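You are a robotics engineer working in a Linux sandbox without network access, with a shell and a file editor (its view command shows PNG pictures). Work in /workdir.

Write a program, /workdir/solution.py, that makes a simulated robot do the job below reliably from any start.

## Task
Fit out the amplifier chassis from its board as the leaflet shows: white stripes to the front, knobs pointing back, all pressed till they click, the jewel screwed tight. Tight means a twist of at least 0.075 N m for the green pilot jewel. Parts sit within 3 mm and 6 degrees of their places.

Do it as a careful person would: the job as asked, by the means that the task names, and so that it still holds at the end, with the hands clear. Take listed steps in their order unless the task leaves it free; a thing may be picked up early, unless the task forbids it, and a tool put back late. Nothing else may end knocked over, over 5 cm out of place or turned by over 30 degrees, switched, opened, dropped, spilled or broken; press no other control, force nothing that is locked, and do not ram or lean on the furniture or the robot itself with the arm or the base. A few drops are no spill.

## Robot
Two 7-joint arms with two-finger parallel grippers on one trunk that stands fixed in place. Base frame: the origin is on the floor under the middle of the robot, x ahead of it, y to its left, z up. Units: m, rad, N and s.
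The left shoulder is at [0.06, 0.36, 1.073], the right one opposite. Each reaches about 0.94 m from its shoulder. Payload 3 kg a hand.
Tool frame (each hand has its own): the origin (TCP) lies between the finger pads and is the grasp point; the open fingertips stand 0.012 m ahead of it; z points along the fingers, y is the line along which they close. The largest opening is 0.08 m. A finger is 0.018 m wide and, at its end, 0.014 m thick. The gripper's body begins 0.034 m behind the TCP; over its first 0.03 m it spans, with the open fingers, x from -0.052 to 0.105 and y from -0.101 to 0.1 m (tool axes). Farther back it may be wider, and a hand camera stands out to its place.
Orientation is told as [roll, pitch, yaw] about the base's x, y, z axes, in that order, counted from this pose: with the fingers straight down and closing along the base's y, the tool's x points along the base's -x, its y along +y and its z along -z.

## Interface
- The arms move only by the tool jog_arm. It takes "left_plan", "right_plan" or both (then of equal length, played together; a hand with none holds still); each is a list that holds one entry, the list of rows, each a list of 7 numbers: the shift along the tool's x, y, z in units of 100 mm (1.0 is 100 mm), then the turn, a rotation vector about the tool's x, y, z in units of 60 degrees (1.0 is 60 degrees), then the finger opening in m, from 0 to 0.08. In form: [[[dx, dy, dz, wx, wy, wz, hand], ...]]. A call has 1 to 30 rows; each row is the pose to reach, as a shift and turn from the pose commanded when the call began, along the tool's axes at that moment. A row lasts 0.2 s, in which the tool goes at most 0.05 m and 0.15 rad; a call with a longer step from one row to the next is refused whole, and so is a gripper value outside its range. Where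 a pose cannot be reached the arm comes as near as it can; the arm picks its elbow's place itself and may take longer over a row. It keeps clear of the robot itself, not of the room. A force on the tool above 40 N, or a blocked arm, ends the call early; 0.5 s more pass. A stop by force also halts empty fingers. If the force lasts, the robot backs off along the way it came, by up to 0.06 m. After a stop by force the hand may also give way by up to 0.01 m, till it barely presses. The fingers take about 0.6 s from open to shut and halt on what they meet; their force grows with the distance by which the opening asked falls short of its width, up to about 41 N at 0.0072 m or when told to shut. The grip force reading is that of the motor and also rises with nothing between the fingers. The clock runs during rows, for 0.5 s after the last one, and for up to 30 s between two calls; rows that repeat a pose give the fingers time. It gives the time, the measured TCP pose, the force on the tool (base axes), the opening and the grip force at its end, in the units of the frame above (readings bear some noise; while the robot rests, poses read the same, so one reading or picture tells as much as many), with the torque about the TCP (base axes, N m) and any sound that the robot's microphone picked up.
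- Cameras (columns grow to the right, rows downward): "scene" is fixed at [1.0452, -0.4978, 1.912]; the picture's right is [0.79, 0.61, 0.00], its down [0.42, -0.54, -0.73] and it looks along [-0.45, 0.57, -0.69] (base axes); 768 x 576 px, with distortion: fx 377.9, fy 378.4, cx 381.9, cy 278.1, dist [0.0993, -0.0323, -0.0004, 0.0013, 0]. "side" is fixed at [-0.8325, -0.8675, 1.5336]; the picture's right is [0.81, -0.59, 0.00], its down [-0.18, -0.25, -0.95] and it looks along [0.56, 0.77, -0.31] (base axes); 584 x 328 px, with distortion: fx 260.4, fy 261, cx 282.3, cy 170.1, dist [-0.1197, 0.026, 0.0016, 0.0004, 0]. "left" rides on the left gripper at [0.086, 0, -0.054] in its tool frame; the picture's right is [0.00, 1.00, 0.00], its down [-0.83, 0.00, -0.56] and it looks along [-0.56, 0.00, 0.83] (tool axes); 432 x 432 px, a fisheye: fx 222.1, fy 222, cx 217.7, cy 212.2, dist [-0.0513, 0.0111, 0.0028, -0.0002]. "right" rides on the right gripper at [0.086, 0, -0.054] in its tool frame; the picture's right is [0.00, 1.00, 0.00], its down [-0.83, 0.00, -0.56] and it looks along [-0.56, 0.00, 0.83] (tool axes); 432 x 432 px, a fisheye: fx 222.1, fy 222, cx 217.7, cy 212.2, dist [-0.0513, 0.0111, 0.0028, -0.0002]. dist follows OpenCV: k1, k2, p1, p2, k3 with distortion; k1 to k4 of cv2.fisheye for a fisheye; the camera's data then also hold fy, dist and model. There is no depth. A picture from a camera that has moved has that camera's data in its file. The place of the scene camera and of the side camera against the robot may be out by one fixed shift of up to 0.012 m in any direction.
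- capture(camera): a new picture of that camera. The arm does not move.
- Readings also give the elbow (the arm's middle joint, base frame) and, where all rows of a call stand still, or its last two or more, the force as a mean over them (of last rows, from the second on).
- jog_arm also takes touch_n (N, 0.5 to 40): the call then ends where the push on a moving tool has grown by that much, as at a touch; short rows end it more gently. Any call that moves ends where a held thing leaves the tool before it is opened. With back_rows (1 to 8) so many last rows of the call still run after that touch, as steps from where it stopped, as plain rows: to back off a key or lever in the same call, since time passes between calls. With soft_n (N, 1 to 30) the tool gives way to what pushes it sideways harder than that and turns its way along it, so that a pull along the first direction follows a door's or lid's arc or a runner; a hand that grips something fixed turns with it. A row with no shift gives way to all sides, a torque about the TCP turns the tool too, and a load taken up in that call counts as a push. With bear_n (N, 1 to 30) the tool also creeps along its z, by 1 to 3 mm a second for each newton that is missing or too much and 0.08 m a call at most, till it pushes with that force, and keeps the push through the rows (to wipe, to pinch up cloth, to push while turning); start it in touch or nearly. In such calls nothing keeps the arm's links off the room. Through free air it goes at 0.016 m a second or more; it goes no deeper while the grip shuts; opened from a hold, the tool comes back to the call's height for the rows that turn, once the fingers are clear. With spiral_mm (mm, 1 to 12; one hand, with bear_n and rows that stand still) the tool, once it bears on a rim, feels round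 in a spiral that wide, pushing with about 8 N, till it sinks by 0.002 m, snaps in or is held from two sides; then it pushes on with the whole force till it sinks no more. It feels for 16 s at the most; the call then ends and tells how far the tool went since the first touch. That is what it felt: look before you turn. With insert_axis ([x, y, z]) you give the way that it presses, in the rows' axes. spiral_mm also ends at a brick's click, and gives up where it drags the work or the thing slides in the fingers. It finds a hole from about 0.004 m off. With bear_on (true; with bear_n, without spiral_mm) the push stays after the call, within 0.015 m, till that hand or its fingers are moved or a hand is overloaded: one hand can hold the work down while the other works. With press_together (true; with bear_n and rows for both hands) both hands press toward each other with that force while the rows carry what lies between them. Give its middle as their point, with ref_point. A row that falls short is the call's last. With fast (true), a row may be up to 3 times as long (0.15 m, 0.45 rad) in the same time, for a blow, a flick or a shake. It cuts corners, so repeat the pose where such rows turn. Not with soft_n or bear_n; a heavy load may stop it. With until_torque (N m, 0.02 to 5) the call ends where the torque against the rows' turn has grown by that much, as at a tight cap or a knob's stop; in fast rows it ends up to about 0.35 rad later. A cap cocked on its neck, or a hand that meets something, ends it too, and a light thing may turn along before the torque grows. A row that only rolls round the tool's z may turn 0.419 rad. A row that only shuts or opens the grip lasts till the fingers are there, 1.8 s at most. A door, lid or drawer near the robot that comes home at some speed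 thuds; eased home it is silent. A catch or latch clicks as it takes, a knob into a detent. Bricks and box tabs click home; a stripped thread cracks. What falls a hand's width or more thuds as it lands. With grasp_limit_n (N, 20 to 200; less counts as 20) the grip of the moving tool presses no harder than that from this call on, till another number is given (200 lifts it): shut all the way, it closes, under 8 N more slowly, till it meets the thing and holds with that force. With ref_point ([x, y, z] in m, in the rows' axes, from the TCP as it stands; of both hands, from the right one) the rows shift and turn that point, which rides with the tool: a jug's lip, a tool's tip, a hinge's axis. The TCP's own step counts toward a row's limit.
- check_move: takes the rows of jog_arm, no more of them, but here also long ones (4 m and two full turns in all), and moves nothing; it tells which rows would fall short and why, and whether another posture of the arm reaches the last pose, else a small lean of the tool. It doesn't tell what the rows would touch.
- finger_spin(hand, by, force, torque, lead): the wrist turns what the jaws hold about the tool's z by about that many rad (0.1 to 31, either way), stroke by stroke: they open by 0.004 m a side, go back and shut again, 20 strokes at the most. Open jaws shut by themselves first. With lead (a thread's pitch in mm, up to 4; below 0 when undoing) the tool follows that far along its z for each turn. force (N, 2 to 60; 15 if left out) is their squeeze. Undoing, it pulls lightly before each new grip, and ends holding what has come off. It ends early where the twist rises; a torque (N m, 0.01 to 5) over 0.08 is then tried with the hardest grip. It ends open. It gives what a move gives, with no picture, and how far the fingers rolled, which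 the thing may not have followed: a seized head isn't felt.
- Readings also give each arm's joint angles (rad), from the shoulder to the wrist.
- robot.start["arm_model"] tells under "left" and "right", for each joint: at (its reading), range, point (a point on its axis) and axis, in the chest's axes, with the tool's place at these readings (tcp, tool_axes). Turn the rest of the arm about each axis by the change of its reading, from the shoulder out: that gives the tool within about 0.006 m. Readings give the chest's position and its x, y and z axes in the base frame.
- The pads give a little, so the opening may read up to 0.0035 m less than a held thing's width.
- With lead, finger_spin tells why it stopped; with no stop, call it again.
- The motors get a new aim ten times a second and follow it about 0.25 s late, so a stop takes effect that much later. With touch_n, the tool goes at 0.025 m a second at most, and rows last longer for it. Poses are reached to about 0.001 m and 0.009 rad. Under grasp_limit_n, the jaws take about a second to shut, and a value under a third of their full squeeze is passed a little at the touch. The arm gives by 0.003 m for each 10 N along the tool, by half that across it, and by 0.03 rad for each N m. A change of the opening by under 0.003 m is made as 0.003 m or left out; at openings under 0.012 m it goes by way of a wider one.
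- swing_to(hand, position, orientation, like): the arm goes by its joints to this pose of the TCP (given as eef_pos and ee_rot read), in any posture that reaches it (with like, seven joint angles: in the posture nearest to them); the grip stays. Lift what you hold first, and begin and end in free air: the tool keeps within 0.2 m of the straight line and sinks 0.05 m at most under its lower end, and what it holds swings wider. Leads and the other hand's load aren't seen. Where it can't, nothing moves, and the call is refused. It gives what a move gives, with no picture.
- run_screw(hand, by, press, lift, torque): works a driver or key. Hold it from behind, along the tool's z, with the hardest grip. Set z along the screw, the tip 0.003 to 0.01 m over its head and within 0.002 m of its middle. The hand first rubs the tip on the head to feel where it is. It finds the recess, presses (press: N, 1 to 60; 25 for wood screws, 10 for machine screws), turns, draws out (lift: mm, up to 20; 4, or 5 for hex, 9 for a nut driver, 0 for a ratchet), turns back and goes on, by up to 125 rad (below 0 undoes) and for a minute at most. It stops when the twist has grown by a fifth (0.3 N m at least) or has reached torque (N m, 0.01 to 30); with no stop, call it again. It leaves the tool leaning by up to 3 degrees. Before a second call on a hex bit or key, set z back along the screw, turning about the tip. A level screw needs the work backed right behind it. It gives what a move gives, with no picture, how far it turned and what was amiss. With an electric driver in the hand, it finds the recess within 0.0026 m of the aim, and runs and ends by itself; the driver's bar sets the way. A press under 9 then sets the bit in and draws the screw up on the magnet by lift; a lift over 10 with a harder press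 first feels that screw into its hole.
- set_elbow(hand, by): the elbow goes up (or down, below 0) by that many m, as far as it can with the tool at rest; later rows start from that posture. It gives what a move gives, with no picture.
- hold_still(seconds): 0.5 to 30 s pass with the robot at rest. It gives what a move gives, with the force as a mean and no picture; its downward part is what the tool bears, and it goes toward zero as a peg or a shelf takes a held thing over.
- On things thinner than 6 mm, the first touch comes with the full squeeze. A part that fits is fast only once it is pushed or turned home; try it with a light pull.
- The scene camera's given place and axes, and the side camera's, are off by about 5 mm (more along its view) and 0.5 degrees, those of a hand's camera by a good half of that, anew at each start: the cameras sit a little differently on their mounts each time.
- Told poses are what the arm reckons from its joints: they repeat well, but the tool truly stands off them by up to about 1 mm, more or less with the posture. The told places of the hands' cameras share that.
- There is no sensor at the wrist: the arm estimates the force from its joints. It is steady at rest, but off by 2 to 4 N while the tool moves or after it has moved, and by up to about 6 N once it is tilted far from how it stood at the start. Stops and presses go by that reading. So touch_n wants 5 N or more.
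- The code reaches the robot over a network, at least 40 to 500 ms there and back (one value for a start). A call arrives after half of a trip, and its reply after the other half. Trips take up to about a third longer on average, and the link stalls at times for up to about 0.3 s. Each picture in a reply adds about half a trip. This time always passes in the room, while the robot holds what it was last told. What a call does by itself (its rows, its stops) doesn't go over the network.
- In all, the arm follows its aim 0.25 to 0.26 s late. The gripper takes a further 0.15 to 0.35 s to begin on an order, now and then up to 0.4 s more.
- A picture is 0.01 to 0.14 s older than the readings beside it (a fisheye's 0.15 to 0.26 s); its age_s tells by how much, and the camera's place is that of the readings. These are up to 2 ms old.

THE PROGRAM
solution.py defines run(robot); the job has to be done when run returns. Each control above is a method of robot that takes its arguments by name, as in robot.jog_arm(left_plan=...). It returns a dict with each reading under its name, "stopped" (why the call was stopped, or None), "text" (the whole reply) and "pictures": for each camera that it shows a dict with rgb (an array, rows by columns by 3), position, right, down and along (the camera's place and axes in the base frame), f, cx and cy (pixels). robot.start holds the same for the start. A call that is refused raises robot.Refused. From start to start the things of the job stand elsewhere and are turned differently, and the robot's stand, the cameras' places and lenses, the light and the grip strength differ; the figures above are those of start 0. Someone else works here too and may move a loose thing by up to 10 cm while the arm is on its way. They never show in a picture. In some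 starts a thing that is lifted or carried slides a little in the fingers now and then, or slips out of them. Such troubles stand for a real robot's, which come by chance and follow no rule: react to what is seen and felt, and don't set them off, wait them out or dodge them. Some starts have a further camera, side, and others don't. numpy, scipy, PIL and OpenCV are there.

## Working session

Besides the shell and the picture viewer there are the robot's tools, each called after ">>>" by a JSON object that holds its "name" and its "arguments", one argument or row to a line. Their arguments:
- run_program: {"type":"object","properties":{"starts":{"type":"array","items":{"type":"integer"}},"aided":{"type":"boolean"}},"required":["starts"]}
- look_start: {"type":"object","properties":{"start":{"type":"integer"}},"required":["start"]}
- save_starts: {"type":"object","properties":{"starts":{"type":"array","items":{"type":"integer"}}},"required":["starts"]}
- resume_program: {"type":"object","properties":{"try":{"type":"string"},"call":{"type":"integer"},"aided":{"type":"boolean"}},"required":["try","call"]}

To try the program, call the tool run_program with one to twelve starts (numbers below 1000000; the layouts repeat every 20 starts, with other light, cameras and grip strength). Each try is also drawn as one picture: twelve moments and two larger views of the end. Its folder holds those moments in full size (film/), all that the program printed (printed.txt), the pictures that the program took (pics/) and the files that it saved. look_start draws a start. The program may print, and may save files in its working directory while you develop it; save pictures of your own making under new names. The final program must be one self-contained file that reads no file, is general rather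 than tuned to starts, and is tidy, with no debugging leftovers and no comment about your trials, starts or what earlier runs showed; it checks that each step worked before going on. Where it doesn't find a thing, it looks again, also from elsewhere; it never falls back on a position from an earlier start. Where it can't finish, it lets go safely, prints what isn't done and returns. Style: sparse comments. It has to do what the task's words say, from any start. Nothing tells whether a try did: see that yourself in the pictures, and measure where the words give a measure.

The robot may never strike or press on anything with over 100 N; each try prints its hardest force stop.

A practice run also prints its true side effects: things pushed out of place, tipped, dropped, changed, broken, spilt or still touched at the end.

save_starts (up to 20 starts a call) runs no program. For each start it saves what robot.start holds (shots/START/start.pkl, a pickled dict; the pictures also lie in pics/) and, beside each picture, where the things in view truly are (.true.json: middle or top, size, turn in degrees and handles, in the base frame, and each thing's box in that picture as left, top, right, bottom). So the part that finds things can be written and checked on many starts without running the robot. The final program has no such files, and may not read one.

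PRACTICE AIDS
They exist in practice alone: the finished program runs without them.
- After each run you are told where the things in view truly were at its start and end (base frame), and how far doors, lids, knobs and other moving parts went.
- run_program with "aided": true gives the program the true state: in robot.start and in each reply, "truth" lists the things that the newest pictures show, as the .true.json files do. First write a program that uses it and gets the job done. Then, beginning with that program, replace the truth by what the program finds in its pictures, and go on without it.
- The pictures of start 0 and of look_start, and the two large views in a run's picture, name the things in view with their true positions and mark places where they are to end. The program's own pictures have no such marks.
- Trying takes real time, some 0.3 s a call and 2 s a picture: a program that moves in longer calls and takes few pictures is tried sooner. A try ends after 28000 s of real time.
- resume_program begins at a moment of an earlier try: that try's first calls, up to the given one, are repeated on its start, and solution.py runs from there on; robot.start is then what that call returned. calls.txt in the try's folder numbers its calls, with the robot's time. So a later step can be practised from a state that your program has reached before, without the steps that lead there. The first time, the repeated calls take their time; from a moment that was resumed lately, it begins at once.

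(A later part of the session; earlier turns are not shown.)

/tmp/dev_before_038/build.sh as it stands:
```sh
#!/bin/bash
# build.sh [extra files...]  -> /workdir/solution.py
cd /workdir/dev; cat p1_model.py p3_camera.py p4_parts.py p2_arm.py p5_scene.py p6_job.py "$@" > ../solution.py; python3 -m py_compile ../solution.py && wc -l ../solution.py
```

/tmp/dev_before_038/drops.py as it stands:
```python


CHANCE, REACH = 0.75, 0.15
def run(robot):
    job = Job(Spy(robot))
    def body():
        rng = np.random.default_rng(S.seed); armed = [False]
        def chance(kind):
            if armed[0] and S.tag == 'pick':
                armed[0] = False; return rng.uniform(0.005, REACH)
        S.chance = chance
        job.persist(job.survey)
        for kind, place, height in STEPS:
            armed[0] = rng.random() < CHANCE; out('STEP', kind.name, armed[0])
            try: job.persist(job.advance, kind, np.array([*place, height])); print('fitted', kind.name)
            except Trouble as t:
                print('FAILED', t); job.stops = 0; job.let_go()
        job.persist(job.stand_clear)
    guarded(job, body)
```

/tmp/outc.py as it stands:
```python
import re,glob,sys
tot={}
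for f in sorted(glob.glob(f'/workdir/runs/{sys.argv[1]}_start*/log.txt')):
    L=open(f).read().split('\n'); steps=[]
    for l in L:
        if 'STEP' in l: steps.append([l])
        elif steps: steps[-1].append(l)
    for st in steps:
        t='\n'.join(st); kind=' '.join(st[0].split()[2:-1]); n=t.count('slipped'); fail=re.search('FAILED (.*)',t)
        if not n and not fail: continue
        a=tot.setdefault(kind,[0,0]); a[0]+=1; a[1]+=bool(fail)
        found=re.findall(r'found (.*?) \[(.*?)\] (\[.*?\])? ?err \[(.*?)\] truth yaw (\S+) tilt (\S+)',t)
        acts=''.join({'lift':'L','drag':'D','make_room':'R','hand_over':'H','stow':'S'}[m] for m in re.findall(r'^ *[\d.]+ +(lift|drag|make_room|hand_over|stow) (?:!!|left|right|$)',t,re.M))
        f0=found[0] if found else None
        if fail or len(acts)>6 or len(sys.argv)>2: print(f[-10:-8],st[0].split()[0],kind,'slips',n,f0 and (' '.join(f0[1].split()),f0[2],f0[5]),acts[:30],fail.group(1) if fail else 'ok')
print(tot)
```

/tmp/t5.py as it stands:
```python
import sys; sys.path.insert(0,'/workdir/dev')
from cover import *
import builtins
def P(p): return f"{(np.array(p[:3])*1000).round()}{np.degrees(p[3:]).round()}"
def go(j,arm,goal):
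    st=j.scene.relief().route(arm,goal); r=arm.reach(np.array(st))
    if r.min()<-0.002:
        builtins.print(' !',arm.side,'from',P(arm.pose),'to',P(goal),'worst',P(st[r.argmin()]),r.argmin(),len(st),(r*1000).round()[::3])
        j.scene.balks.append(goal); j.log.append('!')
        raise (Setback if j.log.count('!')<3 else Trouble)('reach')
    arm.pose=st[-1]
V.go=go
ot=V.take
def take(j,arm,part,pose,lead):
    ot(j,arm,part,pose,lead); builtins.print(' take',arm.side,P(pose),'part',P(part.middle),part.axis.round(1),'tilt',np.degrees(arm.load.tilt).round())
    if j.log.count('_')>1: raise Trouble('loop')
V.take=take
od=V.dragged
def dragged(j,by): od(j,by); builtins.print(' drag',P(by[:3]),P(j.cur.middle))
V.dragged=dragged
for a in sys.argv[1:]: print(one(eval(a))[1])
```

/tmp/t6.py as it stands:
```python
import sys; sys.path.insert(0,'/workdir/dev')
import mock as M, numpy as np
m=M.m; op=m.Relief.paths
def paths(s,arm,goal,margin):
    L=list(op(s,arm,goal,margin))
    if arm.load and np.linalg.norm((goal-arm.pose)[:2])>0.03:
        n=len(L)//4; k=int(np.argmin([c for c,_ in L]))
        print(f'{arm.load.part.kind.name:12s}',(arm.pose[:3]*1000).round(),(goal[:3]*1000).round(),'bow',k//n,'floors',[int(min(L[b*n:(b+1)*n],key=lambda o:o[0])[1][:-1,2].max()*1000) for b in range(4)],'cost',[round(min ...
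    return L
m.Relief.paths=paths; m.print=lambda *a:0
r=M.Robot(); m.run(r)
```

```bash
cd /workdir/dev; export OMP_NUM_THREADS=1 OPENBLAS_NUM_THREADS=1; ./build.sh; python3 /tmp/t6.py | grep -v snap | sed 's/np.float64//g' | cut -c1-100;  ./build.sh spy.py drops.py; (python3 cover.py fallen 0,1,3,4,5,6,7,8,10,11 10 v > /tmp/fallen3.txt 2>&1 &)
```

```text
1735 ../solution.py
jewel        [ 680. -225.  922.] [697.  45. 982.] bow 0 floors [986, 986, 986, 986] cost [(0.986), (
jewel        [697.  45. 970.] [697. 160. 988.] bow 0 floors [984, 984, 984, 984] cost [(0.988), (1.0
knob         [680. 290. 924.] [697.   0. 993.] bow 0 floors [993, 993, 993, 993] cost [(0.993), (1.0
knob         [680. 365. 924.] [697. -60. 993.] bow 0 floors [993, 993, 993, 993] cost [(0.993), (1.0
power valve  [ 825.  290. 1004.] [ 816.   90. 1060.] bow 3 floors [1110, 1110, 1110, 1074] cost [(1.
power valve  [ 825.  365. 1004.] [ 825.  290. 1016.] bow 0 floors [1012, 1012, 1074, 1074] cost [(1.
power valve  [ 825.  290. 1004.] [ 816.   20. 1060.] bow 3 floors [1141, 1141, 1110, 1059] cost [(1.
rectifier    [750. 290. 984.] [ 747.  125. 1039.] bow 0 floors [1034, 1039, 1039, 1039] cost [(1.039
filter can   [750. 365. 984.] [ 747.  195. 1039.] bow 0 floors [1034, 1034, 1031, 1031] cost [(1.039
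preamp valve [ 825. -172.  957.] [ 747.   25. 1015.] bow 1 floors [1053, 1024, 1016, 1016] cost [(1.
preamp valve [ 825. -227.  957.] [ 747.  -30. 1015.] bow 1 floors [1053, 1011, 1016, 1016] cost [(1.
preamp valve [ 825. -282.  957.] [ 747.  -85. 1015.] bow 0 floors [1011, 1011, 1011, 1011] cost [(1.
shield       [ 750. -172.  959.] [ 747.   25. 1072.] bow 0 floors [1066, 1066, 1066, 1059] cost [(1.
shield       [ 750. -227.  959.] [ 747.  -30. 1072.] bow 0 floors [1066, 1066, 1066, 1061] cost [(1.
shield       [ 750. -282.  959.] [ 747.  -85. 1072.] bow 0 floors [1066, 1066, 1066, 1059] cost [(1.
1866 ../solution.py
```

>>> {"name": "run_program", "arguments": {
  "starts": [53,54,55,56,57],
  "aided": true
}}

```text
start 53: the program ran to its end; ended at 2167 s after 920 calls; force stops 0; side effects: va rect broken; picture: runs/039_start53/film.png
truly, at the start (base frame, m): blue filter can middle [0.75, 0.365, 0.934], turned -65.0 degrees; brown-based rectifier valve middle [0.75, 0.29, 0.937], turned -120.0 degrees; tall power valve middle [0.825, 0.29, 0.947], turned -75.0 degrees; tall power valve middle [0.825, 0.365, 0.947], turned -110.0 degrees; small preamp valve middle [0.825, -0.172, 0.924], turned -90.0 degrees; small preamp valve middle [0.825, -0.227, 0.924], turned -90.0 degrees; small preamp valve middle [0.825, -0.282, 0.924], turned -90.0 degrees; valve shield middle [0.75, -0.172, 0.926], turned -90.0 degrees; valve shield middle [0.75, -0.227, 0.926], turned -90.0 degrees; valve shield middle [0.75, -0.282, 0.926], turned -90.0 degrees; oxblood pointer knob middle [0.68, 0.29, 0.904], turned -50.0 degrees; oxblood pointer knob middle [0.68, 0.365, 0.904], turned -115.0 degrees; green pilot jewel middle [0.68, -0.225, 0.903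], turned -90.0 degrees; amplifier chassis middle [0.763, 0.05, 0.954], turned -90.0 degrees; flux cleaner spray trigger middle [0.955, -0.39, 1.06], turned to -0.0 degrees (shut 0.0, open 20.0); amplifier kit board middle [0.755, 0.05, 0.894], turned -90.0 degrees
truly, at the end (base frame, m): blue filter can middle [0.747, 0.195, 0.982], turned -90.0 degrees; brown-based rectifier valve middle [-4.677, -9.335, -59.993], turned 69.0 degrees; tall power valve middle [0.815, 0.02, 0.995], turned -90.0 degrees; tall power valve middle [0.815, 0.09, 0.995], turned -92.0 degrees; small preamp valve middle [0.747, -0.03, 0.975], turned -79.0 degrees; small preamp valve middle [0.747, -0.086, 0.975], turned -44.0 degrees; valve shield middle [0.747, 0.025, 0.976], turned -103.0 degrees; valve shield middle [0.747, -0.085, 0.976], turned 105.0 degrees; valve shield middle [0.747, -0.03, 0.976], turned -55.0 degrees; oxblood pointer knob middle [0.697, 0.0, 0.954], turned -90.0 degrees; oxblood pointer knob middle [0.697, -0.06, 0.954], turned -93.0 degrees; green pilot jewel middle [0.697, 0.16, 0.955], turned 172.0 degrees; amplifier leaflet middle [0.741, 0.647, 1.013], turned -90.0 degrees; flux cleaner spray trigger middle [0.955, -0.39, 1.06], turned to -0.0 degrees (shut 0.0, open 20.0); amplifier chassis middle [0.763, 0.05, 0.954], turned -90.0 degrees; amplifier kit board middle [0.755, 0.05, 0.894], turned -90.0 degrees
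truly, parts that move: flux cleaner spray trigger turns from 0 (shut) to 20 (open) degrees: -0 at the start, -0 to -0 on the way, -0 at the end; tester bay spring contact slides from 0 (shut) to 5 (open) mm: -0 at the start, -0 to -0 on the way, -0 at the end; cell tester test button slides from 0 (shut) to 4 (open) mm: -0 at the start, -0 to -0 on the way, -0 at the end
1651.6 >> FAILED no rectifier was found

start 54: the program ran to its end; ended at 1885 s after 917 calls; force stops 0; side effects: va shield1 on the floor; picture: runs/039_start54/film.png
truly, at the start (base frame, m): blue filter can middle [0.75, 0.365, 0.934], turned -65.0 degrees; brown-based rectifier valve middle [0.75, 0.29, 0.937], turned -120.0 degrees; tall power valve middle [0.825, 0.29, 0.947], turned -75.0 degrees; tall power valve middle [0.825, 0.365, 0.947], turned -110.0 degrees; small preamp valve middle [0.825, -0.172, 0.924], turned -90.0 degrees; small preamp valve middle [0.825, -0.227, 0.924], turned -90.0 degrees; small preamp valve middle [0.825, -0.282, 0.924], turned -90.0 degrees; valve shield middle [0.75, -0.172, 0.926], turned -90.0 degrees; valve shield middle [0.75, -0.227, 0.926], turned -90.0 degrees; valve shield middle [0.75, -0.282, 0.926], turned -90.0 degrees; oxblood pointer knob middle [0.68, 0.29, 0.904], turned -50.0 degrees; oxblood pointer knob middle [0.68, 0.365, 0.904], turned -115.0 degrees; green pilot jewel middle [0.68, -0.225, 0.903], turned -90.0 degrees; amplifier chassis middle [0.763, 0.05, 0.954], turned -90.0 degrees; amplifier leaflet middle [0.745, 0.64, 1.013], turned -90.0 degrees; amplifier kit board middle [0.755, 0.05, 0.894], turned -90.0 degrees
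truly, at the end (base frame, m): blue filter can middle [0.747, 0.195, 0.982], turned -89.0 degrees; brown-based rectifier valve middle [0.748, 0.125, 0.985], turned -90.0 degrees; tall power valve middle [0.816, 0.09, 0.995], turned -90.0 degrees; tall power valve middle [0.816, 0.02, 0.995], turned -91.0 degrees; small preamp valve middle [0.747, 0.025, 0.975], turned -106.0 degrees; small preamp valve middle [0.747, -0.03, 0.975], turned -89.0 degrees; small preamp valve middle [0.747, -0.085, 0.975], turned -65.0 degrees; valve shield middle [0.747, 0.025, 0.976], turned -109.0 degrees; valve shield middle [0.779, -0.91, 0.014], turned 43.0 degrees; valve shield middle [0.747, -0.03, 0.976], turned -55.0 degrees; oxblood pointer knob middle [0.697, -0.06, 0.954], turned -89.0 degrees; oxblood pointer knob middle [0.697, 0.0, 0.954], turned -92.0 degrees; green pilot jewel middle [0.697, 0.16, 0.955], turned -159.0 degrees; amplifier leaflet middle [0.745, 0.64, 1.013], turned -90.0 degrees; amplifier chassis middle [0.763, 0.05, 0.954], turned -90.0 degrees; amplifier kit board middle [0.755, 0.05, 0.894], turned -90.0 degrees
truly, parts that move: flux cleaner spray trigger turns from 0 (shut) to 20 (open) degrees: -0 at the start, -0 to -0 on the way, -0 at the end; tester bay spring contact slides from 0 (shut) to 5 (open) mm: -0 at the start, -0 to -0 on the way, -0 at the end; cell tester test button slides from 0 (shut) to 4 (open) mm: -0 at the start, -0 to -0 on the way, -0 at the end
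1879.4 >> FAILED no shield was found

start 55: the program ran to its end; ended at 2184 s after 1114 calls; force stops 0; side effects: va shield2 on the floor; picture: runs/039_start55/film.png
truly, at the start (base frame, m): blue filter can middle [0.75, 0.365, 0.934], turned -65.0 degrees; brown-based rectifier valve middle [0.75, 0.29, 0.937], turned -120.0 degrees; tall power valve middle [0.825, 0.29, 0.947], turned -75.0 degrees; tall power valve middle [0.825, 0.365, 0.947], turned -110.0 degrees; small preamp valve middle [0.825, -0.172, 0.924], turned -90.0 degrees; small preamp valve middle [0.825, -0.227, 0.924], turned -90.0 degrees; small preamp valve middle [0.825, -0.282, 0.924], turned -90.0 degrees; valve shield middle [0.75, -0.172, 0.926], turned -90.0 degrees; valve shield middle [0.75, -0.227, 0.926], turned -90.0 degrees; valve shield middle [0.75, -0.282, 0.926], turned -90.0 degrees; oxblood pointer knob middle [0.68, 0.29, 0.904], turned -50.0 degrees; oxblood pointer knob middle [0.68, 0.365, 0.904], turned -115.0 degrees; green pilot jewel middle [0.68, -0.225, 0.903], turned -90.0 degrees; flux cleaner spray trigger middle [0.955, -0.389, 1.06], turned to -0.0 degrees (shut 0.0, open 20.0); pedal enclosure middle [0.925, -0.24, 0.895], turned -180.0 degrees; amplifier chassis middle [0.763, 0.05, 0.954], turned -90.0 degrees
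truly, at the end (base frame, m): blue filter can middle [0.747, 0.195, 0.982], turned -89.0 degrees; brown-based rectifier valve middle [0.748, 0.125, 0.985], turned -90.0 degrees; tall power valve middle [0.815, 0.02, 0.995], turned -88.0 degrees; tall power valve middle [0.816, 0.09, 0.995], turned -91.0 degrees; small preamp valve middle [0.747, -0.085, 0.975], turned 85.0 degrees; small preamp valve middle [0.747, -0.03, 0.975], turned -47.0 degrees; valve shield middle [0.747, -0.03, 0.976], turned 37.0 degrees; valve shield middle [0.747, 0.025, 0.976], turned -10.0 degrees; valve shield middle [0.549, 0.27, 0.014], turned -68.0 degrees; oxblood pointer knob middle [0.697, 0.0, 0.954], turned -89.0 degrees; oxblood pointer knob middle [0.697, -0.06, 0.954], turned -88.0 degrees; green pilot jewel middle [0.697, 0.16, 0.955], turned -149.0 degrees; amplifier leaflet middle [0.745, 0.64, 1.013], turned -90.0 degrees; amplifier chassis middle [0.763, 0.05, 0.954], turned -90.0 degrees; amplifier kit board middle [0.755, 0.05, 0.894], turned -90.0 degrees
truly, parts that move: flux cleaner spray trigger turns from 0 (shut) to 20 (open) degrees: -0 at the start, -0 to -0 on the way, -0 at the end; tester bay spring contact slides from 0 (shut) to 5 (open) mm: -0 at the start, -0 to -0 on the way, -0 at the end; cell tester test button slides from 0 (shut) to 4 (open) mm: -0 at the start, -0 to -0 on the way, -0 at the end
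2179.4 >> FAILED no shield was found

start 56: the program ran to its end; ended at 1566 s after 758 calls; force stops 0; side effects: none; picture: runs/039_start56/film.png
truly, at the start (base frame, m): blue filter can middle [0.75, 0.365, 0.934], turned -65.0 degrees; brown-based rectifier valve middle [0.75, 0.29, 0.937], turned -120.0 degrees; tall power valve middle [0.825, 0.29, 0.947], turned -75.0 degrees; tall power valve middle [0.825, 0.365, 0.947], turned -110.0 degrees; small preamp valve middle [0.825, -0.172, 0.924], turned -90.0 degrees; small preamp valve middle [0.825, -0.227, 0.924], turned -90.0 degrees; small preamp valve middle [0.825, -0.282, 0.924], turned -90.0 degrees; valve shield middle [0.75, -0.172, 0.926], turned -90.0 degrees; valve shield middle [0.75, -0.227, 0.926], turned -90.0 degrees; valve shield middle [0.75, -0.282, 0.926], turned -90.0 degrees; oxblood pointer knob middle [0.68, 0.29, 0.904], turned -50.0 degrees; oxblood pointer knob middle [0.68, 0.365, 0.904], turned -115.0 degrees; green pilot jewel middle [0.68, -0.225, 0.903], turned -90.0 degrees; amplifier chassis middle [0.763, 0.05, 0.954], turned -90.0 degrees; amplifier leaflet middle [0.745, 0.64, 1.013], turned -90.0 degrees; amplifier kit board middle [0.755, 0.05, 0.894], turned -90.0 degrees
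truly, at the end (base frame, m): blue filter can middle [0.747, 0.195, 0.982], turned -91.0 degrees; brown-based rectifier valve middle [0.747, 0.125, 0.985], turned -90.0 degrees; tall power valve middle [0.816, 0.02, 0.995], turned -91.0 degrees; tall power valve middle [0.816, 0.09, 0.995], turned -91.0 degrees; small preamp valve middle [0.748, 0.025, 0.975], turned -63.0 degrees; small preamp valve middle [0.747, -0.03, 0.975], turned -89.0 degrees; small preamp valve middle [0.748, -0.432, 0.89], turned -137.0 degrees; valve shield middle [0.747, -0.085, 0.976], turned 115.0 degrees; valve shield middle [0.747, 0.025, 0.976], turned -98.0 degrees; valve shield middle [0.747, -0.03, 0.976], turned -55.0 degrees; oxblood pointer knob middle [0.697, 0.0, 0.954], turned -91.0 degrees; oxblood pointer knob middle [0.697, -0.06, 0.954], turned -90.0 degrees; green pilot jewel middle [0.697, 0.16, 0.955], turned -154.0 degrees; amplifier leaflet middle [0.745, 0.64, 1.013], turned -90.0 degrees; flux cleaner spray trigger middle [0.955, -0.39, 1.06], turned to -0.0 degrees (shut 0.0, open 20.0); amplifier chassis middle [0.763, 0.05, 0.954], turned -90.0 degrees
truly, parts that move: flux cleaner spray trigger turns from 0 (shut) to 20 (open) degrees: -0 at the start, -0 to -0 on the way, -0 at the end; cell tester test button slides from 0 (shut) to 4 (open) mm: -0 at the start, -0 to -0 on the way, -0 at the end; tester bay spring contact slides from 0 (shut) to 5 (open) mm: -0 at the start, -0 to -0 on the way, -0 at the end
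1124.8 >> FAILED no preamp valve was found

start 57: the program ran to its end; ended at 2132 s after 1089 calls; force stops 1, the hardest at 42 N; side effects: none; picture: runs/039_start57/film.png
truly, at the start (base frame, m): blue filter can middle [0.75, 0.365, 0.934], turned -65.0 degrees; brown-based rectifier valve middle [0.75, 0.29, 0.937], turned -120.0 degrees; tall power valve middle [0.825, 0.29, 0.947], turned -75.0 degrees; tall power valve middle [0.825, 0.365, 0.947], turned -110.0 degrees; small preamp valve middle [0.825, -0.172, 0.924], turned -90.0 degrees; small preamp valve middle [0.825, -0.227, 0.924], turned -90.0 degrees; small preamp valve middle [0.825, -0.282, 0.924], turned -90.0 degrees; valve shield middle [0.75, -0.172, 0.926], turned -90.0 degrees; valve shield middle [0.75, -0.227, 0.926], turned -90.0 degrees; valve shield middle [0.75, -0.282, 0.926], turned -90.0 degrees; oxblood pointer knob middle [0.68, 0.29, 0.904], turned -50.0 degrees; oxblood pointer knob middle [0.68, 0.365, 0.904], turned -115.0 degrees; green pilot jewel middle [0.68, -0.225, 0.903], turned -90.0 degrees; amplifier chassis middle [0.763, 0.05, 0.954], turned -90.0 degrees; amplifier kit board middle [0.755, 0.05, 0.894], turned -90.0 degrees
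truly, at the end (base frame, m): blue filter can middle [0.747, 0.195, 0.982], turned -89.0 degrees; brown-based rectifier valve middle [0.747, 0.125, 0.985], turned -89.0 degrees; tall power valve middle [0.815, 0.09, 0.995], turned -91.0 degrees; tall power valve middle [0.884, 0.322, 0.907], turned 82.0 degrees; small preamp valve middle [0.747, -0.085, 0.975], turned 58.0 degrees; small preamp valve middle [0.747, -0.03, 0.975], turned 27.0 degrees; small preamp valve middle [0.747, 0.025, 0.975], turned -60.0 degrees; valve shield middle [0.747, 0.025, 0.976], turned -102.0 degrees; valve shield middle [0.747, -0.085, 0.976], turned 53.0 degrees; valve shield middle [0.747, -0.03, 0.976], turned -55.0 degrees; oxblood pointer knob middle [0.697, -0.06, 0.954], turned -90.0 degrees; oxblood pointer knob middle [0.697, 0.0, 0.954], turned -91.0 degrees; green pilot jewel middle [0.682, -0.171, 0.904], turned -169.0 degrees; amplifier leaflet middle [0.745, 0.64, 1.013], turned -90.0 degrees; flux cleaner spray trigger middle [0.955, -0.39, 1.06], turned to -0.0 degrees (shut 0.0, open 20.0); amplifier chassis middle [0.763, 0.05, 0.954], turned -90.0 degrees
truly, parts that move: flux cleaner spray trigger turns from 0 (shut) to 20 (open) degrees: -0 at the start, -0 to -0 on the way, -0 at the end; tester bay spring contact slides from 0 (shut) to 5 (open) mm: -0 at the start, -0 to -0 on the way, -0 at the end; cell tester test button slides from 0 (shut) to 4 (open) mm: -0 at the start, -0 to -0 on the way, -0 at the end
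241.1 >> FAILED no jewel was found
651.6 >> FAILED there is no way to move the power valve
```

```bash
cd /workdir/dev; python3 /tmp/outc.py 039 | cut -c1-175; grep -v "F [0-9]*s$" /tmp/fallen3.txt | cut -c1-150; grep -h "share #" ../runs/039*/log.txt | awk '{print $5,$6,$7}' | sort | tr '\n' ';'; F='^[0-9.]+ (search|seek|lift #|lift !!|drag !!|check)|stow|bring'; echo; W=150 ./lg 039_start57 80 242 | grep -v -E "^[0-9.]+ (search \[)" | tail -22
```

```text
53 589.9 power valve slips 1 ('677.3 241.7 913.', '[-0.09, 0.99, -0.1]', '92') LDLRLDLLSHSHSSLLLLLLLLLLDLLSHS ok
53 1476.1 rectifier slips 0 None  no rectifier was found
54 439.6 knob slips 1 ('671. 282.2 895.2', '', '180') LDLSLLSLSLLSLSLLSLSLLS ok
54 1689.5 shield slips 0 None  no shield was found
55 750.2 filter can slips 2 ('753.2 346. 911.3', '[0.52, -0.86, 0.0]', '91') LLLLSHSHS ok
55 1153.6 preamp valve slips 1 ('751.2 -227.2 895.4', '', '0') LDLRLDLRLDLLDLSHSHSLLSHSLLSHSH ok
55 1623.6 shield slips 1 ('768.8 -172.1 908.7', '[0.89, 0.45, -0.01]', '90') LDLLDLSHSLLSHSHS ok
55 2002.4 shield slips 0 None  no shield was found
56 925.3 preamp valve slips 1 None  no preamp valve was found
56 1224.9 shield slips 1 ('723.4 -172.4 910.', '[-0.64, -0.77, -0.04]', '90') LLSHSHSLLSHSHS ok
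57 73.8 jewel slips 1 None  no jewel was found
57 490.7 power valve slips 1 ('856.6 331.8 914.6', '[0.89, -0.36, -0.28]', '104') LDLDLDLDLR there is no way to move the power valve
57 651.6 rectifier slips 2 ('795.9 241.5 910.3', '[-0.04, 1.0, -0.05]', '92') LDLDLLSHSLLSHSHS ok
57 977.7 filter can slips 1 ('635. 285. 909.9', '[0.86, -0.51, 0.02]', '90') LLSHSHS ok
57 1226.6 preamp valve slips 1 ('774.3 -71.3 954.2', '[-0.19, -0.98, 0.02]', '91') LDLDLLDLLSHSLLLLSHSHS ok
57 1962.0 shield slips 1 ('754.8 -254.3 906.9', '[0.93, -0.37, 0.01]', '90') LLSHSHS ok
{'jewel': [3, 1], 'knob': [7, 0], 'power valve': [5, 1], 'rectifier': [3, 1], 'filter can': [4, 0], 'preamp valve': [11, 1], 'shield': [12, 2]}
(0, 5) jewel mid [ 683. -261.  905.] [-0.  1.  0.] DL_L there is no room to put the jewel down 6s
(1, 0) knob mid [677. 288. 906.] [1.  0.3 0. ] FL_L_L_L_L_L_L_L_L_L_L_L_L_L_L_L_L_L_L_L_L_L_L_L too many tries failed 28s
(1, 7) knob mid [692. 257. 906.] [ 0.5 -0.9  0. ] FDDL_L_L_L_L_L_L_L_L_L_L_L_L_L_L_L_L_L_L_L_L_L too many tries failed 38s
(3, 1) power valve mid [868. 289. 911.] [ 0.3 -1.   0. ] cFDR there is no way to move the power valve 18s
(3, 4) power valve mid [832. 257. 911.] [1.  0.3 0. ] cFRDl!!!!!!!!!!!!!!!!!!!!! too many tries failed 52s
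(4, 1) power valve mid [868. 364. 911.] [ 0.3 -1.   0. ] R there is no way to move the power valve 10s
(4, 7) power valve mid [865. 332. 911.] [0.3 1.  0. ]  there is no way to move the power valve 5s
(5, 4) rectifier mid [758. 257. 911.] [1.  0.3 0. ] D there is no way to move the rectifier 8s
(7, 9) preamp valve mid [ 847. -177.  905.] [ 0.3 -1.   0. ] FFRRRR there is no way to move the preamp valve 15s
(8, 5) preamp valve mid [ 857. -185.  905.] [0.5 0.9 0. ] FRRDRR there is no way to move the preamp valve 14s
90 of 100
preamp valve 0.33;rectifier 0.49 ;shield 0.56 ;shield 0.69 ;shield 0.69 ;
112.3 check #21 (1s) strayed [('jewel', 'err [ 3.3 54.3 75.5] truth yaw -79 tilt 144')]
112.3 search #21 (4s) missing ['jewel'] doubtful [(np.float64(0.61), '[ 775.6 -180.3 942.9]')]
126.8 check #24 (0s) strayed [('jewel', 'err [ 3.3 54.3 75.5] truth yaw -79 tilt 144')]
126.8 search #24 (4s) missing ['jewel'] doubtful []
140.4 check #27 (1s) strayed [('jewel', 'err [ 3.3 54.3 75.5] truth yaw -79 tilt 144')]
140.4 search #27 (4s) missing ['jewel'] doubtful []
155.2 check #30 (1s) strayed [('jewel', 'err [ 3.3 54.3 75.5] truth yaw -79 tilt 144')]
155.2 search #30 (4s) missing ['jewel'] doubtful []
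175.9 check #33 (0s) strayed [('jewel', 'err [ 3.3 54.3 75.5] truth yaw -79 tilt 144')]
175.9 search #33 (4s) missing ['jewel'] doubtful []
189.8 check #36 (0s) strayed [('jewel', 'err [ 3.3 54.3 75.5] truth yaw -79 tilt 144')]
189.8 search #36 (4s) missing ['jewel'] doubtful []
203.4 check #39 (0s) strayed [('jewel', 'err [ 3.3 54.3 75.5] truth yaw -79 tilt 144')]
203.4 search #39 (4s) missing ['jewel'] doubtful []
219.0 check #42 (0s) strayed [('jewel', 'err [ 3.3 54.3 75.5] truth yaw -79 tilt 144')]
219.0 search #42 (4s) missing ['jewel'] doubtful []
241.1 search #45 (1s) missing ['jewel'] doubtful []
241.1 seek #45 (45s) FALLEN [('pilotjew', [682, -171, 904], 144, -169)]
241.1 >> FAILED no jewel was found
241.1 STEP knob True
241.1 seek #45 (0s) FALLEN [('pilotjew', [682, -171, 904], 144, -169)]
241.1 plan #45 (0s) knob [678.8 290.2 894.9] left take/put/tilt/turn [-24. -65. 20. 0.] rest None mark 41 0.63
```

```bash
cd /workdir/dev; F='^[0-9.]+ (search|lift #|lift !!|drag !!|check|way_out|inspect)|stow|bring|seek #[0-9]* \([0-9]*s\) FALLEN \[\(.power[^)]*\)\]$'; W=135 ./lg 039_start53 589 1400 | grep -v -E "$F" | head -60; grep -E "DROP" ../runs/039_start5[45]/log.txt | tail -n 30 | awk '$2>1300 || $3>1300' | cut -c20-100
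```

```text
589.9 confirm #52 (0s) power valve err [-0.5 0.4 -0. ] truth yaw -2 tilt 0 est -2.3 w 0.38
589.9 >> fitted power valve
589.9 STEP power valve True
589.9 drag #52 (3s) no
589.9 make_room !! power valve [784.9 245.7 911. ] [-0.09, 0.99, -0.03] {}
589.9 plan #52 (0s) rectifier [749.3 289.7 909.5] left take/put/tilt/turn [-12. 15. 0. 0.] rest None mark -27 0.67
598.7 share #53 (0s) rectifier 0.49
598.7 take rectifier #53 [749.5 289.7 959.5][-12 0 0] err [-0.5 -0.3 -0. ] truth yaw -30 tilt 0 est -28.0 w 1.39
607.4 set_down 
607.4 DROP at [ 748.2 218.9 1034. ] None
610.8 >> the rectifier slipped out of the fingers; trying again
627.1 found rectifier [677.3 241.7 913. ] [-0.09, 0.99, -0.1] err [-0.2 -3. 0.2] truth yaw 95 tilt 92
627.1 seek #56 (7s) FALLEN [('rectival', [675, 272, 910], 92, 5), ('powerval', [786, 284, 911], 90, -175)]
642.7 . l {'touch_n': 6} [781.8 289.5 938.7] [0.5, 0.6, 1.5] 0.0 T
644.7 . l {'bear_n': 4} [780. 309.5 938.8] [-0.4, -2.1, 2.9] 0.0 
663.1 found power valve [787.7 263.5 908.4] [-0.11, 0.99, 0.04] err [-0.5 -0.2 -1. ] truth yaw -84 tilt 90
663.1 seek #59 (7s) FALLEN [('rectival', [675, 272, 910], 92, 5), ('powerval', [784, 301, 911], 90, -174)]
676.3 found power valve [787.7 263.6 908.6] [-0.11, 0.99, 0.03] err [-0.4 -0.2 -1.3] truth yaw -84 tilt 90
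676.3 seek #60 (0s) FALLEN [('rectival', [675, 272, 910], 92, 5), ('powerval', [784, 301, 911], 90, -174)]
679.2 take power valve #60 [781. 325.2 910.5][-84 -10 0] err [-0.4 -0.2 -1.3] truth yaw -84 tilt 90 est 0.0 w 0.00
686.6 hand_over left tilt -98 grip 62.0 bite 13.2 err [-0.4 0.9 -1.6] truth yaw -83 tilt 90
720.4 hand_over #62 (1s) right tilt 90 grip 30.0 bite 12.0 err [ 0.4 -1.6 0.6] truth yaw 55 tilt 10
720.4 hand_over right tilt 90 grip 30.0 bite 12.0 err [ 0.4 -1.6 0.6] truth yaw 55 tilt 10
748.3 hand_over #64 (1s) left tilt 15 grip 70.0 bite 11.8 err [ 1.2 -1.7 0.8] truth yaw 55 tilt 2
748.3 set_down 
765.9 . l {'touch_n': 6} [749.6 289.5 992. ] [-0.2, 0.5, 0.5] 0.0311 T
767.3 . l {'touch_n': 9} [749.5 289.5 992. ] [-0.1, 0.7, 0.2] 0.0311 T
784.7 . l {'bear_n': 8, 'spiral_mm': 4} [749.9 290.7 991.5] [-0.4, -2.9, 7.0] 0.0309 the left tool went since the first touch: [0.0005,
784.7 >> the power valve did not come to stand; trying again
784.7 set_down 
792.4 . l {'touch_n': 6} [749.5 290.4 991.5] [0.5, -0.5, -0.3] 0.0309 T
793.8 . l {'touch_n': 9} [749.4 290.4 991.5] [0.3, -0.3, -0.3] 0.0309 T
806.6 . l {'bear_n': 8, 'spiral_mm': 4} [748.7 285.5 980.1] [-0.3, -0.6, -0.3] 0.0309 the left tool went since the first touch: [-0.000
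809.7 seek #66 (0s) FALLEN [('rectival', [675, 272, 910], 92, 5), ('powerval', [745, 290, 985], 6, 57)]
818.1 plan #69 (1s) power valve [748.7 285.5 909.5] left take/put/tilt/turn [-48. -55. 20. 0.] rest None mark 7 0.56
820.5 >> things round the power valve have moved; trying again
835.9 found power valve [730.6 298.2 908.2] [-0.85, -0.52, 0.09] err [ 0.7 0.8 -15.4] truth yaw 181 tilt 62
1019.9 seek #100 (83s) FALLEN [('rectival', [669, 269, 910], 92, -10), ('powerval', [698, 278, 927], 62, 91)]
1037.5 found power valve [730.6 297.5 908.5] [-0.83, -0.55, 0.13] err [ 1.7 -1.1 -13.6] truth yaw 181 tilt 62
1037.5 seek #101 (0s) FALLEN [('rectival', [669, 269, 910], 92, -10), ('powerval', [698, 278, 927], 62, 91)]
1042.8 take power valve #101 [696.2 275.9 919.7][ 35 -10 -11] err [ 1.7 -1.1 -13.6] truth yaw 181 tilt 62 est 0.0 w 0.00
1046.3 . l {'touch_n': 7} [698.1 280.7 940.2] [2.0, 0.3, 1.2] 0.0449 T
1047.9 >> the hand met something on its way to the power valve; trying again
1067.6 found power valve [731.2 298.6 910. ] [-0.87, -0.47, 0.1] err [ 0.4 1.8 -13.3] truth yaw 185 tilt 63
1067.6 seek #104 (14s) FALLEN [('rectival', [668, 269, 910], 92, -11), ('powerval', [698, 279, 927], 63, 95)]
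1085.2 found power valve [730.6 298.4 907.4] [-0.86, -0.47, 0.21] err [ 0.4 1.8 -11.9] truth yaw 185 tilt 63
1085.2 seek #105 (0s) FALLEN [('rectival', [668, 269, 910], 92, -11), ('powerval', [698, 279, 927], 63, 95)]
1089.4 take power valve #105 [693.1 279. 921.8][ 31 10 -10] err [ 0.4 1.8 -11.9] truth yaw 185 tilt 63 est 0.0 w 0.00
1093.1 . l {'touch_n': 7} [690.2 280.5 941.1] [0.1, 1.1, 1.4] 0.045 T
1094.9 >> the hand met something on its way to the power valve; trying again
1109.7 found power valve [730. 301.1 910.1] [-0.77, -0.63, 0.13] err [ 2.3 -3.5 -11.1] truth yaw 190 tilt 63
1109.7 seek #108 (14s) FALLEN [('rectival', [668, 269, 910], 92, -10), ('powerval', [699, 281, 926], 63, 100)]
1132.8 found power valve [728.4 301.5 908.1] [-0.74, -0.62, 0.24] err [ 1.5 -2.8 -8.8] truth yaw 190 tilt 63
1132.8 seek #109 (0s) FALLEN [('rectival', [668, 269, 910], 92, -10), ('powerval', [699, 281, 926], 63, 100)]
1136.7 take power valve #109 [692.3 273.4 925. ][-136 -10 16] err [ 1.5 -2.8 -8.8] truth yaw 190 tilt 63 est 0.0 w 0.00
1140.0 . l {'touch_n': 7} [686.9 274.9 943.6] [0.1, 0.9, 0.3] 0.045 T
1141.6 >> the hand met something on its way to the power valve; trying again
1158.7 found power valve [730.9 300.5 909.1] [-0.87, -0.49, 0.08] err [ -0.6 1. -13.9] truth yaw 190 tilt 63
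1158.7 seek #112 (13s) FALLEN [('rectival', [668, 269, 910], 92, -11), ('powerval', [699, 281, 926], 63, 100)]
1182.7 found power valve [730.9 300.4 908.2] [-0.86, -0.5, 0.09] err [ -0.4 0.7 -14.2] truth yaw 190 tilt 63
/log.txt:  93.3     DROP at [ 683.8 -171.2  986.7] None
/log.txt: 366.2   DROP at [683.5 237.1 993.6] None
/log.txt: 596.1   DROP at [697.5 -33.9 993.6] None
/log.txt:1110.7   DROP at [ 749.9  288.4 1034.3] None
/log.txt:1175.4   DROP at [ 748.6  315.6 1034.5] None
/log.txt:1247.3   DROP at [ 825.2 -172.5 1024.7] None
/log.txt:1340.9   DROP at [ 786.  -183.5 1011.3] None
/log.txt:1408.0   DROP at [ 750.  -173.1 1067.2] thud
/log.txt:1479.6   DROP at [ 749.2 -155.6 1066.8] thud
/log.txt: 307.4   DROP at [682.3 237.3 994. ] thud
/log.txt: 442.3   DROP at [ 756.7  254.2 1073.8] None
/log.txt: 761.6   DROP at [ 749.7  366.7 1034.6] None
/log.txt:1046.9   DROP at [ 781.8 -121.9 1024.4] None
/log.txt:1105.4   DROP at [ 809.8 -231.6 1008.8] None
/log.txt:1166.5       DROP at [ 750.4 -227.3 1029.8] None
/log.txt:1529.8   DROP at [ 749.6 -171.5 1067.9] thud
/log.txt:1637.2   DROP at [ 748.6 -205.9 1068. ] thud
```

```bash
cd /workdir/dev; export OMP_NUM_THREADS=1 OPENBLAS_NUM_THREADS=1; cat >> /tmp/t5.py <<'EOF'
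EOF
sed -i 's/^for a in sys.argv\[1:\]: /osd=V.set_down\ndef sd(j,arm,seat,yaw,mark=(0.0,0.0),lean=0.0):\n    builtins.print(" down",P(seat),np.degrees([yaw,lean]).round()); osd(j,arm,seat,yaw,mark,lean)\nV.set_down=sd\nfor a in sys.argv[1:]: /' /tmp/t5.py; python3 /tmp/t5.py 1,0 1,7 > /tmp/a.txt & python3 /tmp/t5.py 0,5 3,4; wait; cat /tmp/a.txt; sed -n '/def stow/,/return True/p' p6_job.py
```

```text
 drag [  0. -20.   0.][] [ 683. -277.  905.][]
 take right [ 683. -286.  913.][-90. -50.   0.] part [ 683. -277.  905.][] [-0.  1.  0.] tilt -140.0
 down [697.  45. 943.][] [ -50. -110.]
 take left [695.  47. 961.][-50.  50.   0.] part [697.  45. 959.][] [-0.6  0.8 -0. ] tilt -40.0
(0, 5) jewel mid [ 683. -261.  905.] [-0.  1.  0.] DL_L there is no room to put the jewel down 6s
 drag [19.  5.  0.][] [847. 261. 911.][]
 take left [867. 270. 919.][ 15.   0. -20.] part [847. 261. 911.][] [1.  0.3 0. ] tilt 90.0
 ! left from [867. 270. 944.][ 15.   0. -20.] to [ 660.    9. 1149.][-90.  90.   0.] worst [ 867.  270. 1061.][ 15.   0. -20.] 0 23 [ -4.  77. 156. 189. 207. 216. 213. 193.]
 ! left from [867. 270. 944.][ 15.   0. -20.] to [ 660.    9. 1149.][-90.  90.   0.] worst [ 867.  270. 1061.][ 15.   0. -20.] 0 23 [ -4.  77. 156. 189. 207. 216. 213. 193.]
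 ! left from [867. 270. 944.][ 15.   0. -20.] to [ 660.    9. 1149.][-90.  90.   0.] worst [ 867.  270. 1061.][ 15.   0. -20.] 0 23 [ -4.  77. 156. 189. 207. 216. 213. 193.]
(3, 4) power valve mid [832. 257. 911.] [1.  0.3 0. ] cFRDl!!! reach 13s
 take left [676. 289. 915.][ 15.   0. -10.] part [677. 288. 906.][] [1.  0.3 0. ] tilt 90.0
 down [680. 310. 895.][] [-35.  60.]
 take left [677. 312. 912.][-35.  30.   0.] part [681. 309. 905.][] [ 0.8 -0.6  0. ] tilt 120.0
 down [680. 310. 895.][] [-35.  90.]
 take left [678. 312. 911.][-35.  30.   0.] part [680. 310. 906.][] [ 0.8 -0.6 -0. ] tilt 120.0
(1, 0) knob mid [677. 288. 906.] [1.  0.3 0. ] FL_L_ loop 4s
 drag [-29.  28.   0.][] [669. 279. 906.][]
 drag [-10.  17.   0.][] [661. 293. 906.][]
 take left [659. 292. 915.][-60.   0.  10.] part [661. 293. 906.][] [ 0.5 -0.9  0. ] tilt 90.0
 down [680. 310. 895.][] [-35.  60.]
 take left [677. 312. 912.][-35.  30.   0.] part [681. 309. 905.][] [ 0.8 -0.6  0. ] tilt 120.0
 down [680. 310. 895.][] [-35.  90.]
 take left [678. 312. 911.][-35.  30.   0.] part [680. 310. 906.][] [ 0.8 -0.6 -0. ] tilt 120.0
(1, 7) knob mid [692. 257. 906.] [ 0.5 -0.9  0. ] FDDL_L_ loop 7s
    def stow(self, arm, lying=False):
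        """Stands or lays the part on a rest. A squat one may be let go leaning, and tips over from there."""
        load, kind, relief = arm.load, arm.load.part.kind, self.scene.relief()
        leans = {load.tilt - np.clip(load.tilt, rad(low), rad(30)) for low in (-50, -40, -30)} if kind.squat else [0.0]
        leans = [np.sign(load.tilt) * np.pi / 2] if lying else leans
        options = list(product(self.scene.rests(load.part, lying), arm.wound(YAWS), leans))
        poses = np.array([load.pose_for(*option) for option in options]).reshape(-1, 6)
        room = relief.room(poses, kind.opening) * arm.reaches(poses) * (np.abs(poses[:, 4]) < rad(55))
        if lying:
            room *= relief.gaps(placed(poses, outline(kind, load.seat, load.axis)), 0.006).min(-1, initial=1) > -0.002
        if not room.any():
            return False
        away, aside, _ = load.at(poses)[1].T
        worth = (room - 0.001 * np.abs(poses[:, 3]) - 0.01 * apart(poses, arm.pose) - 0.02 * np.hypot(away, aside)
                 - (0.005 * away if kind.squat else 0.02 * np.abs(aside)))
        rest, yaw, lean = options[np.where(room > 0, worth, -1).argmax()]
        self.set_down(arm, rest, yaw, lean=lean)
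        return True
```

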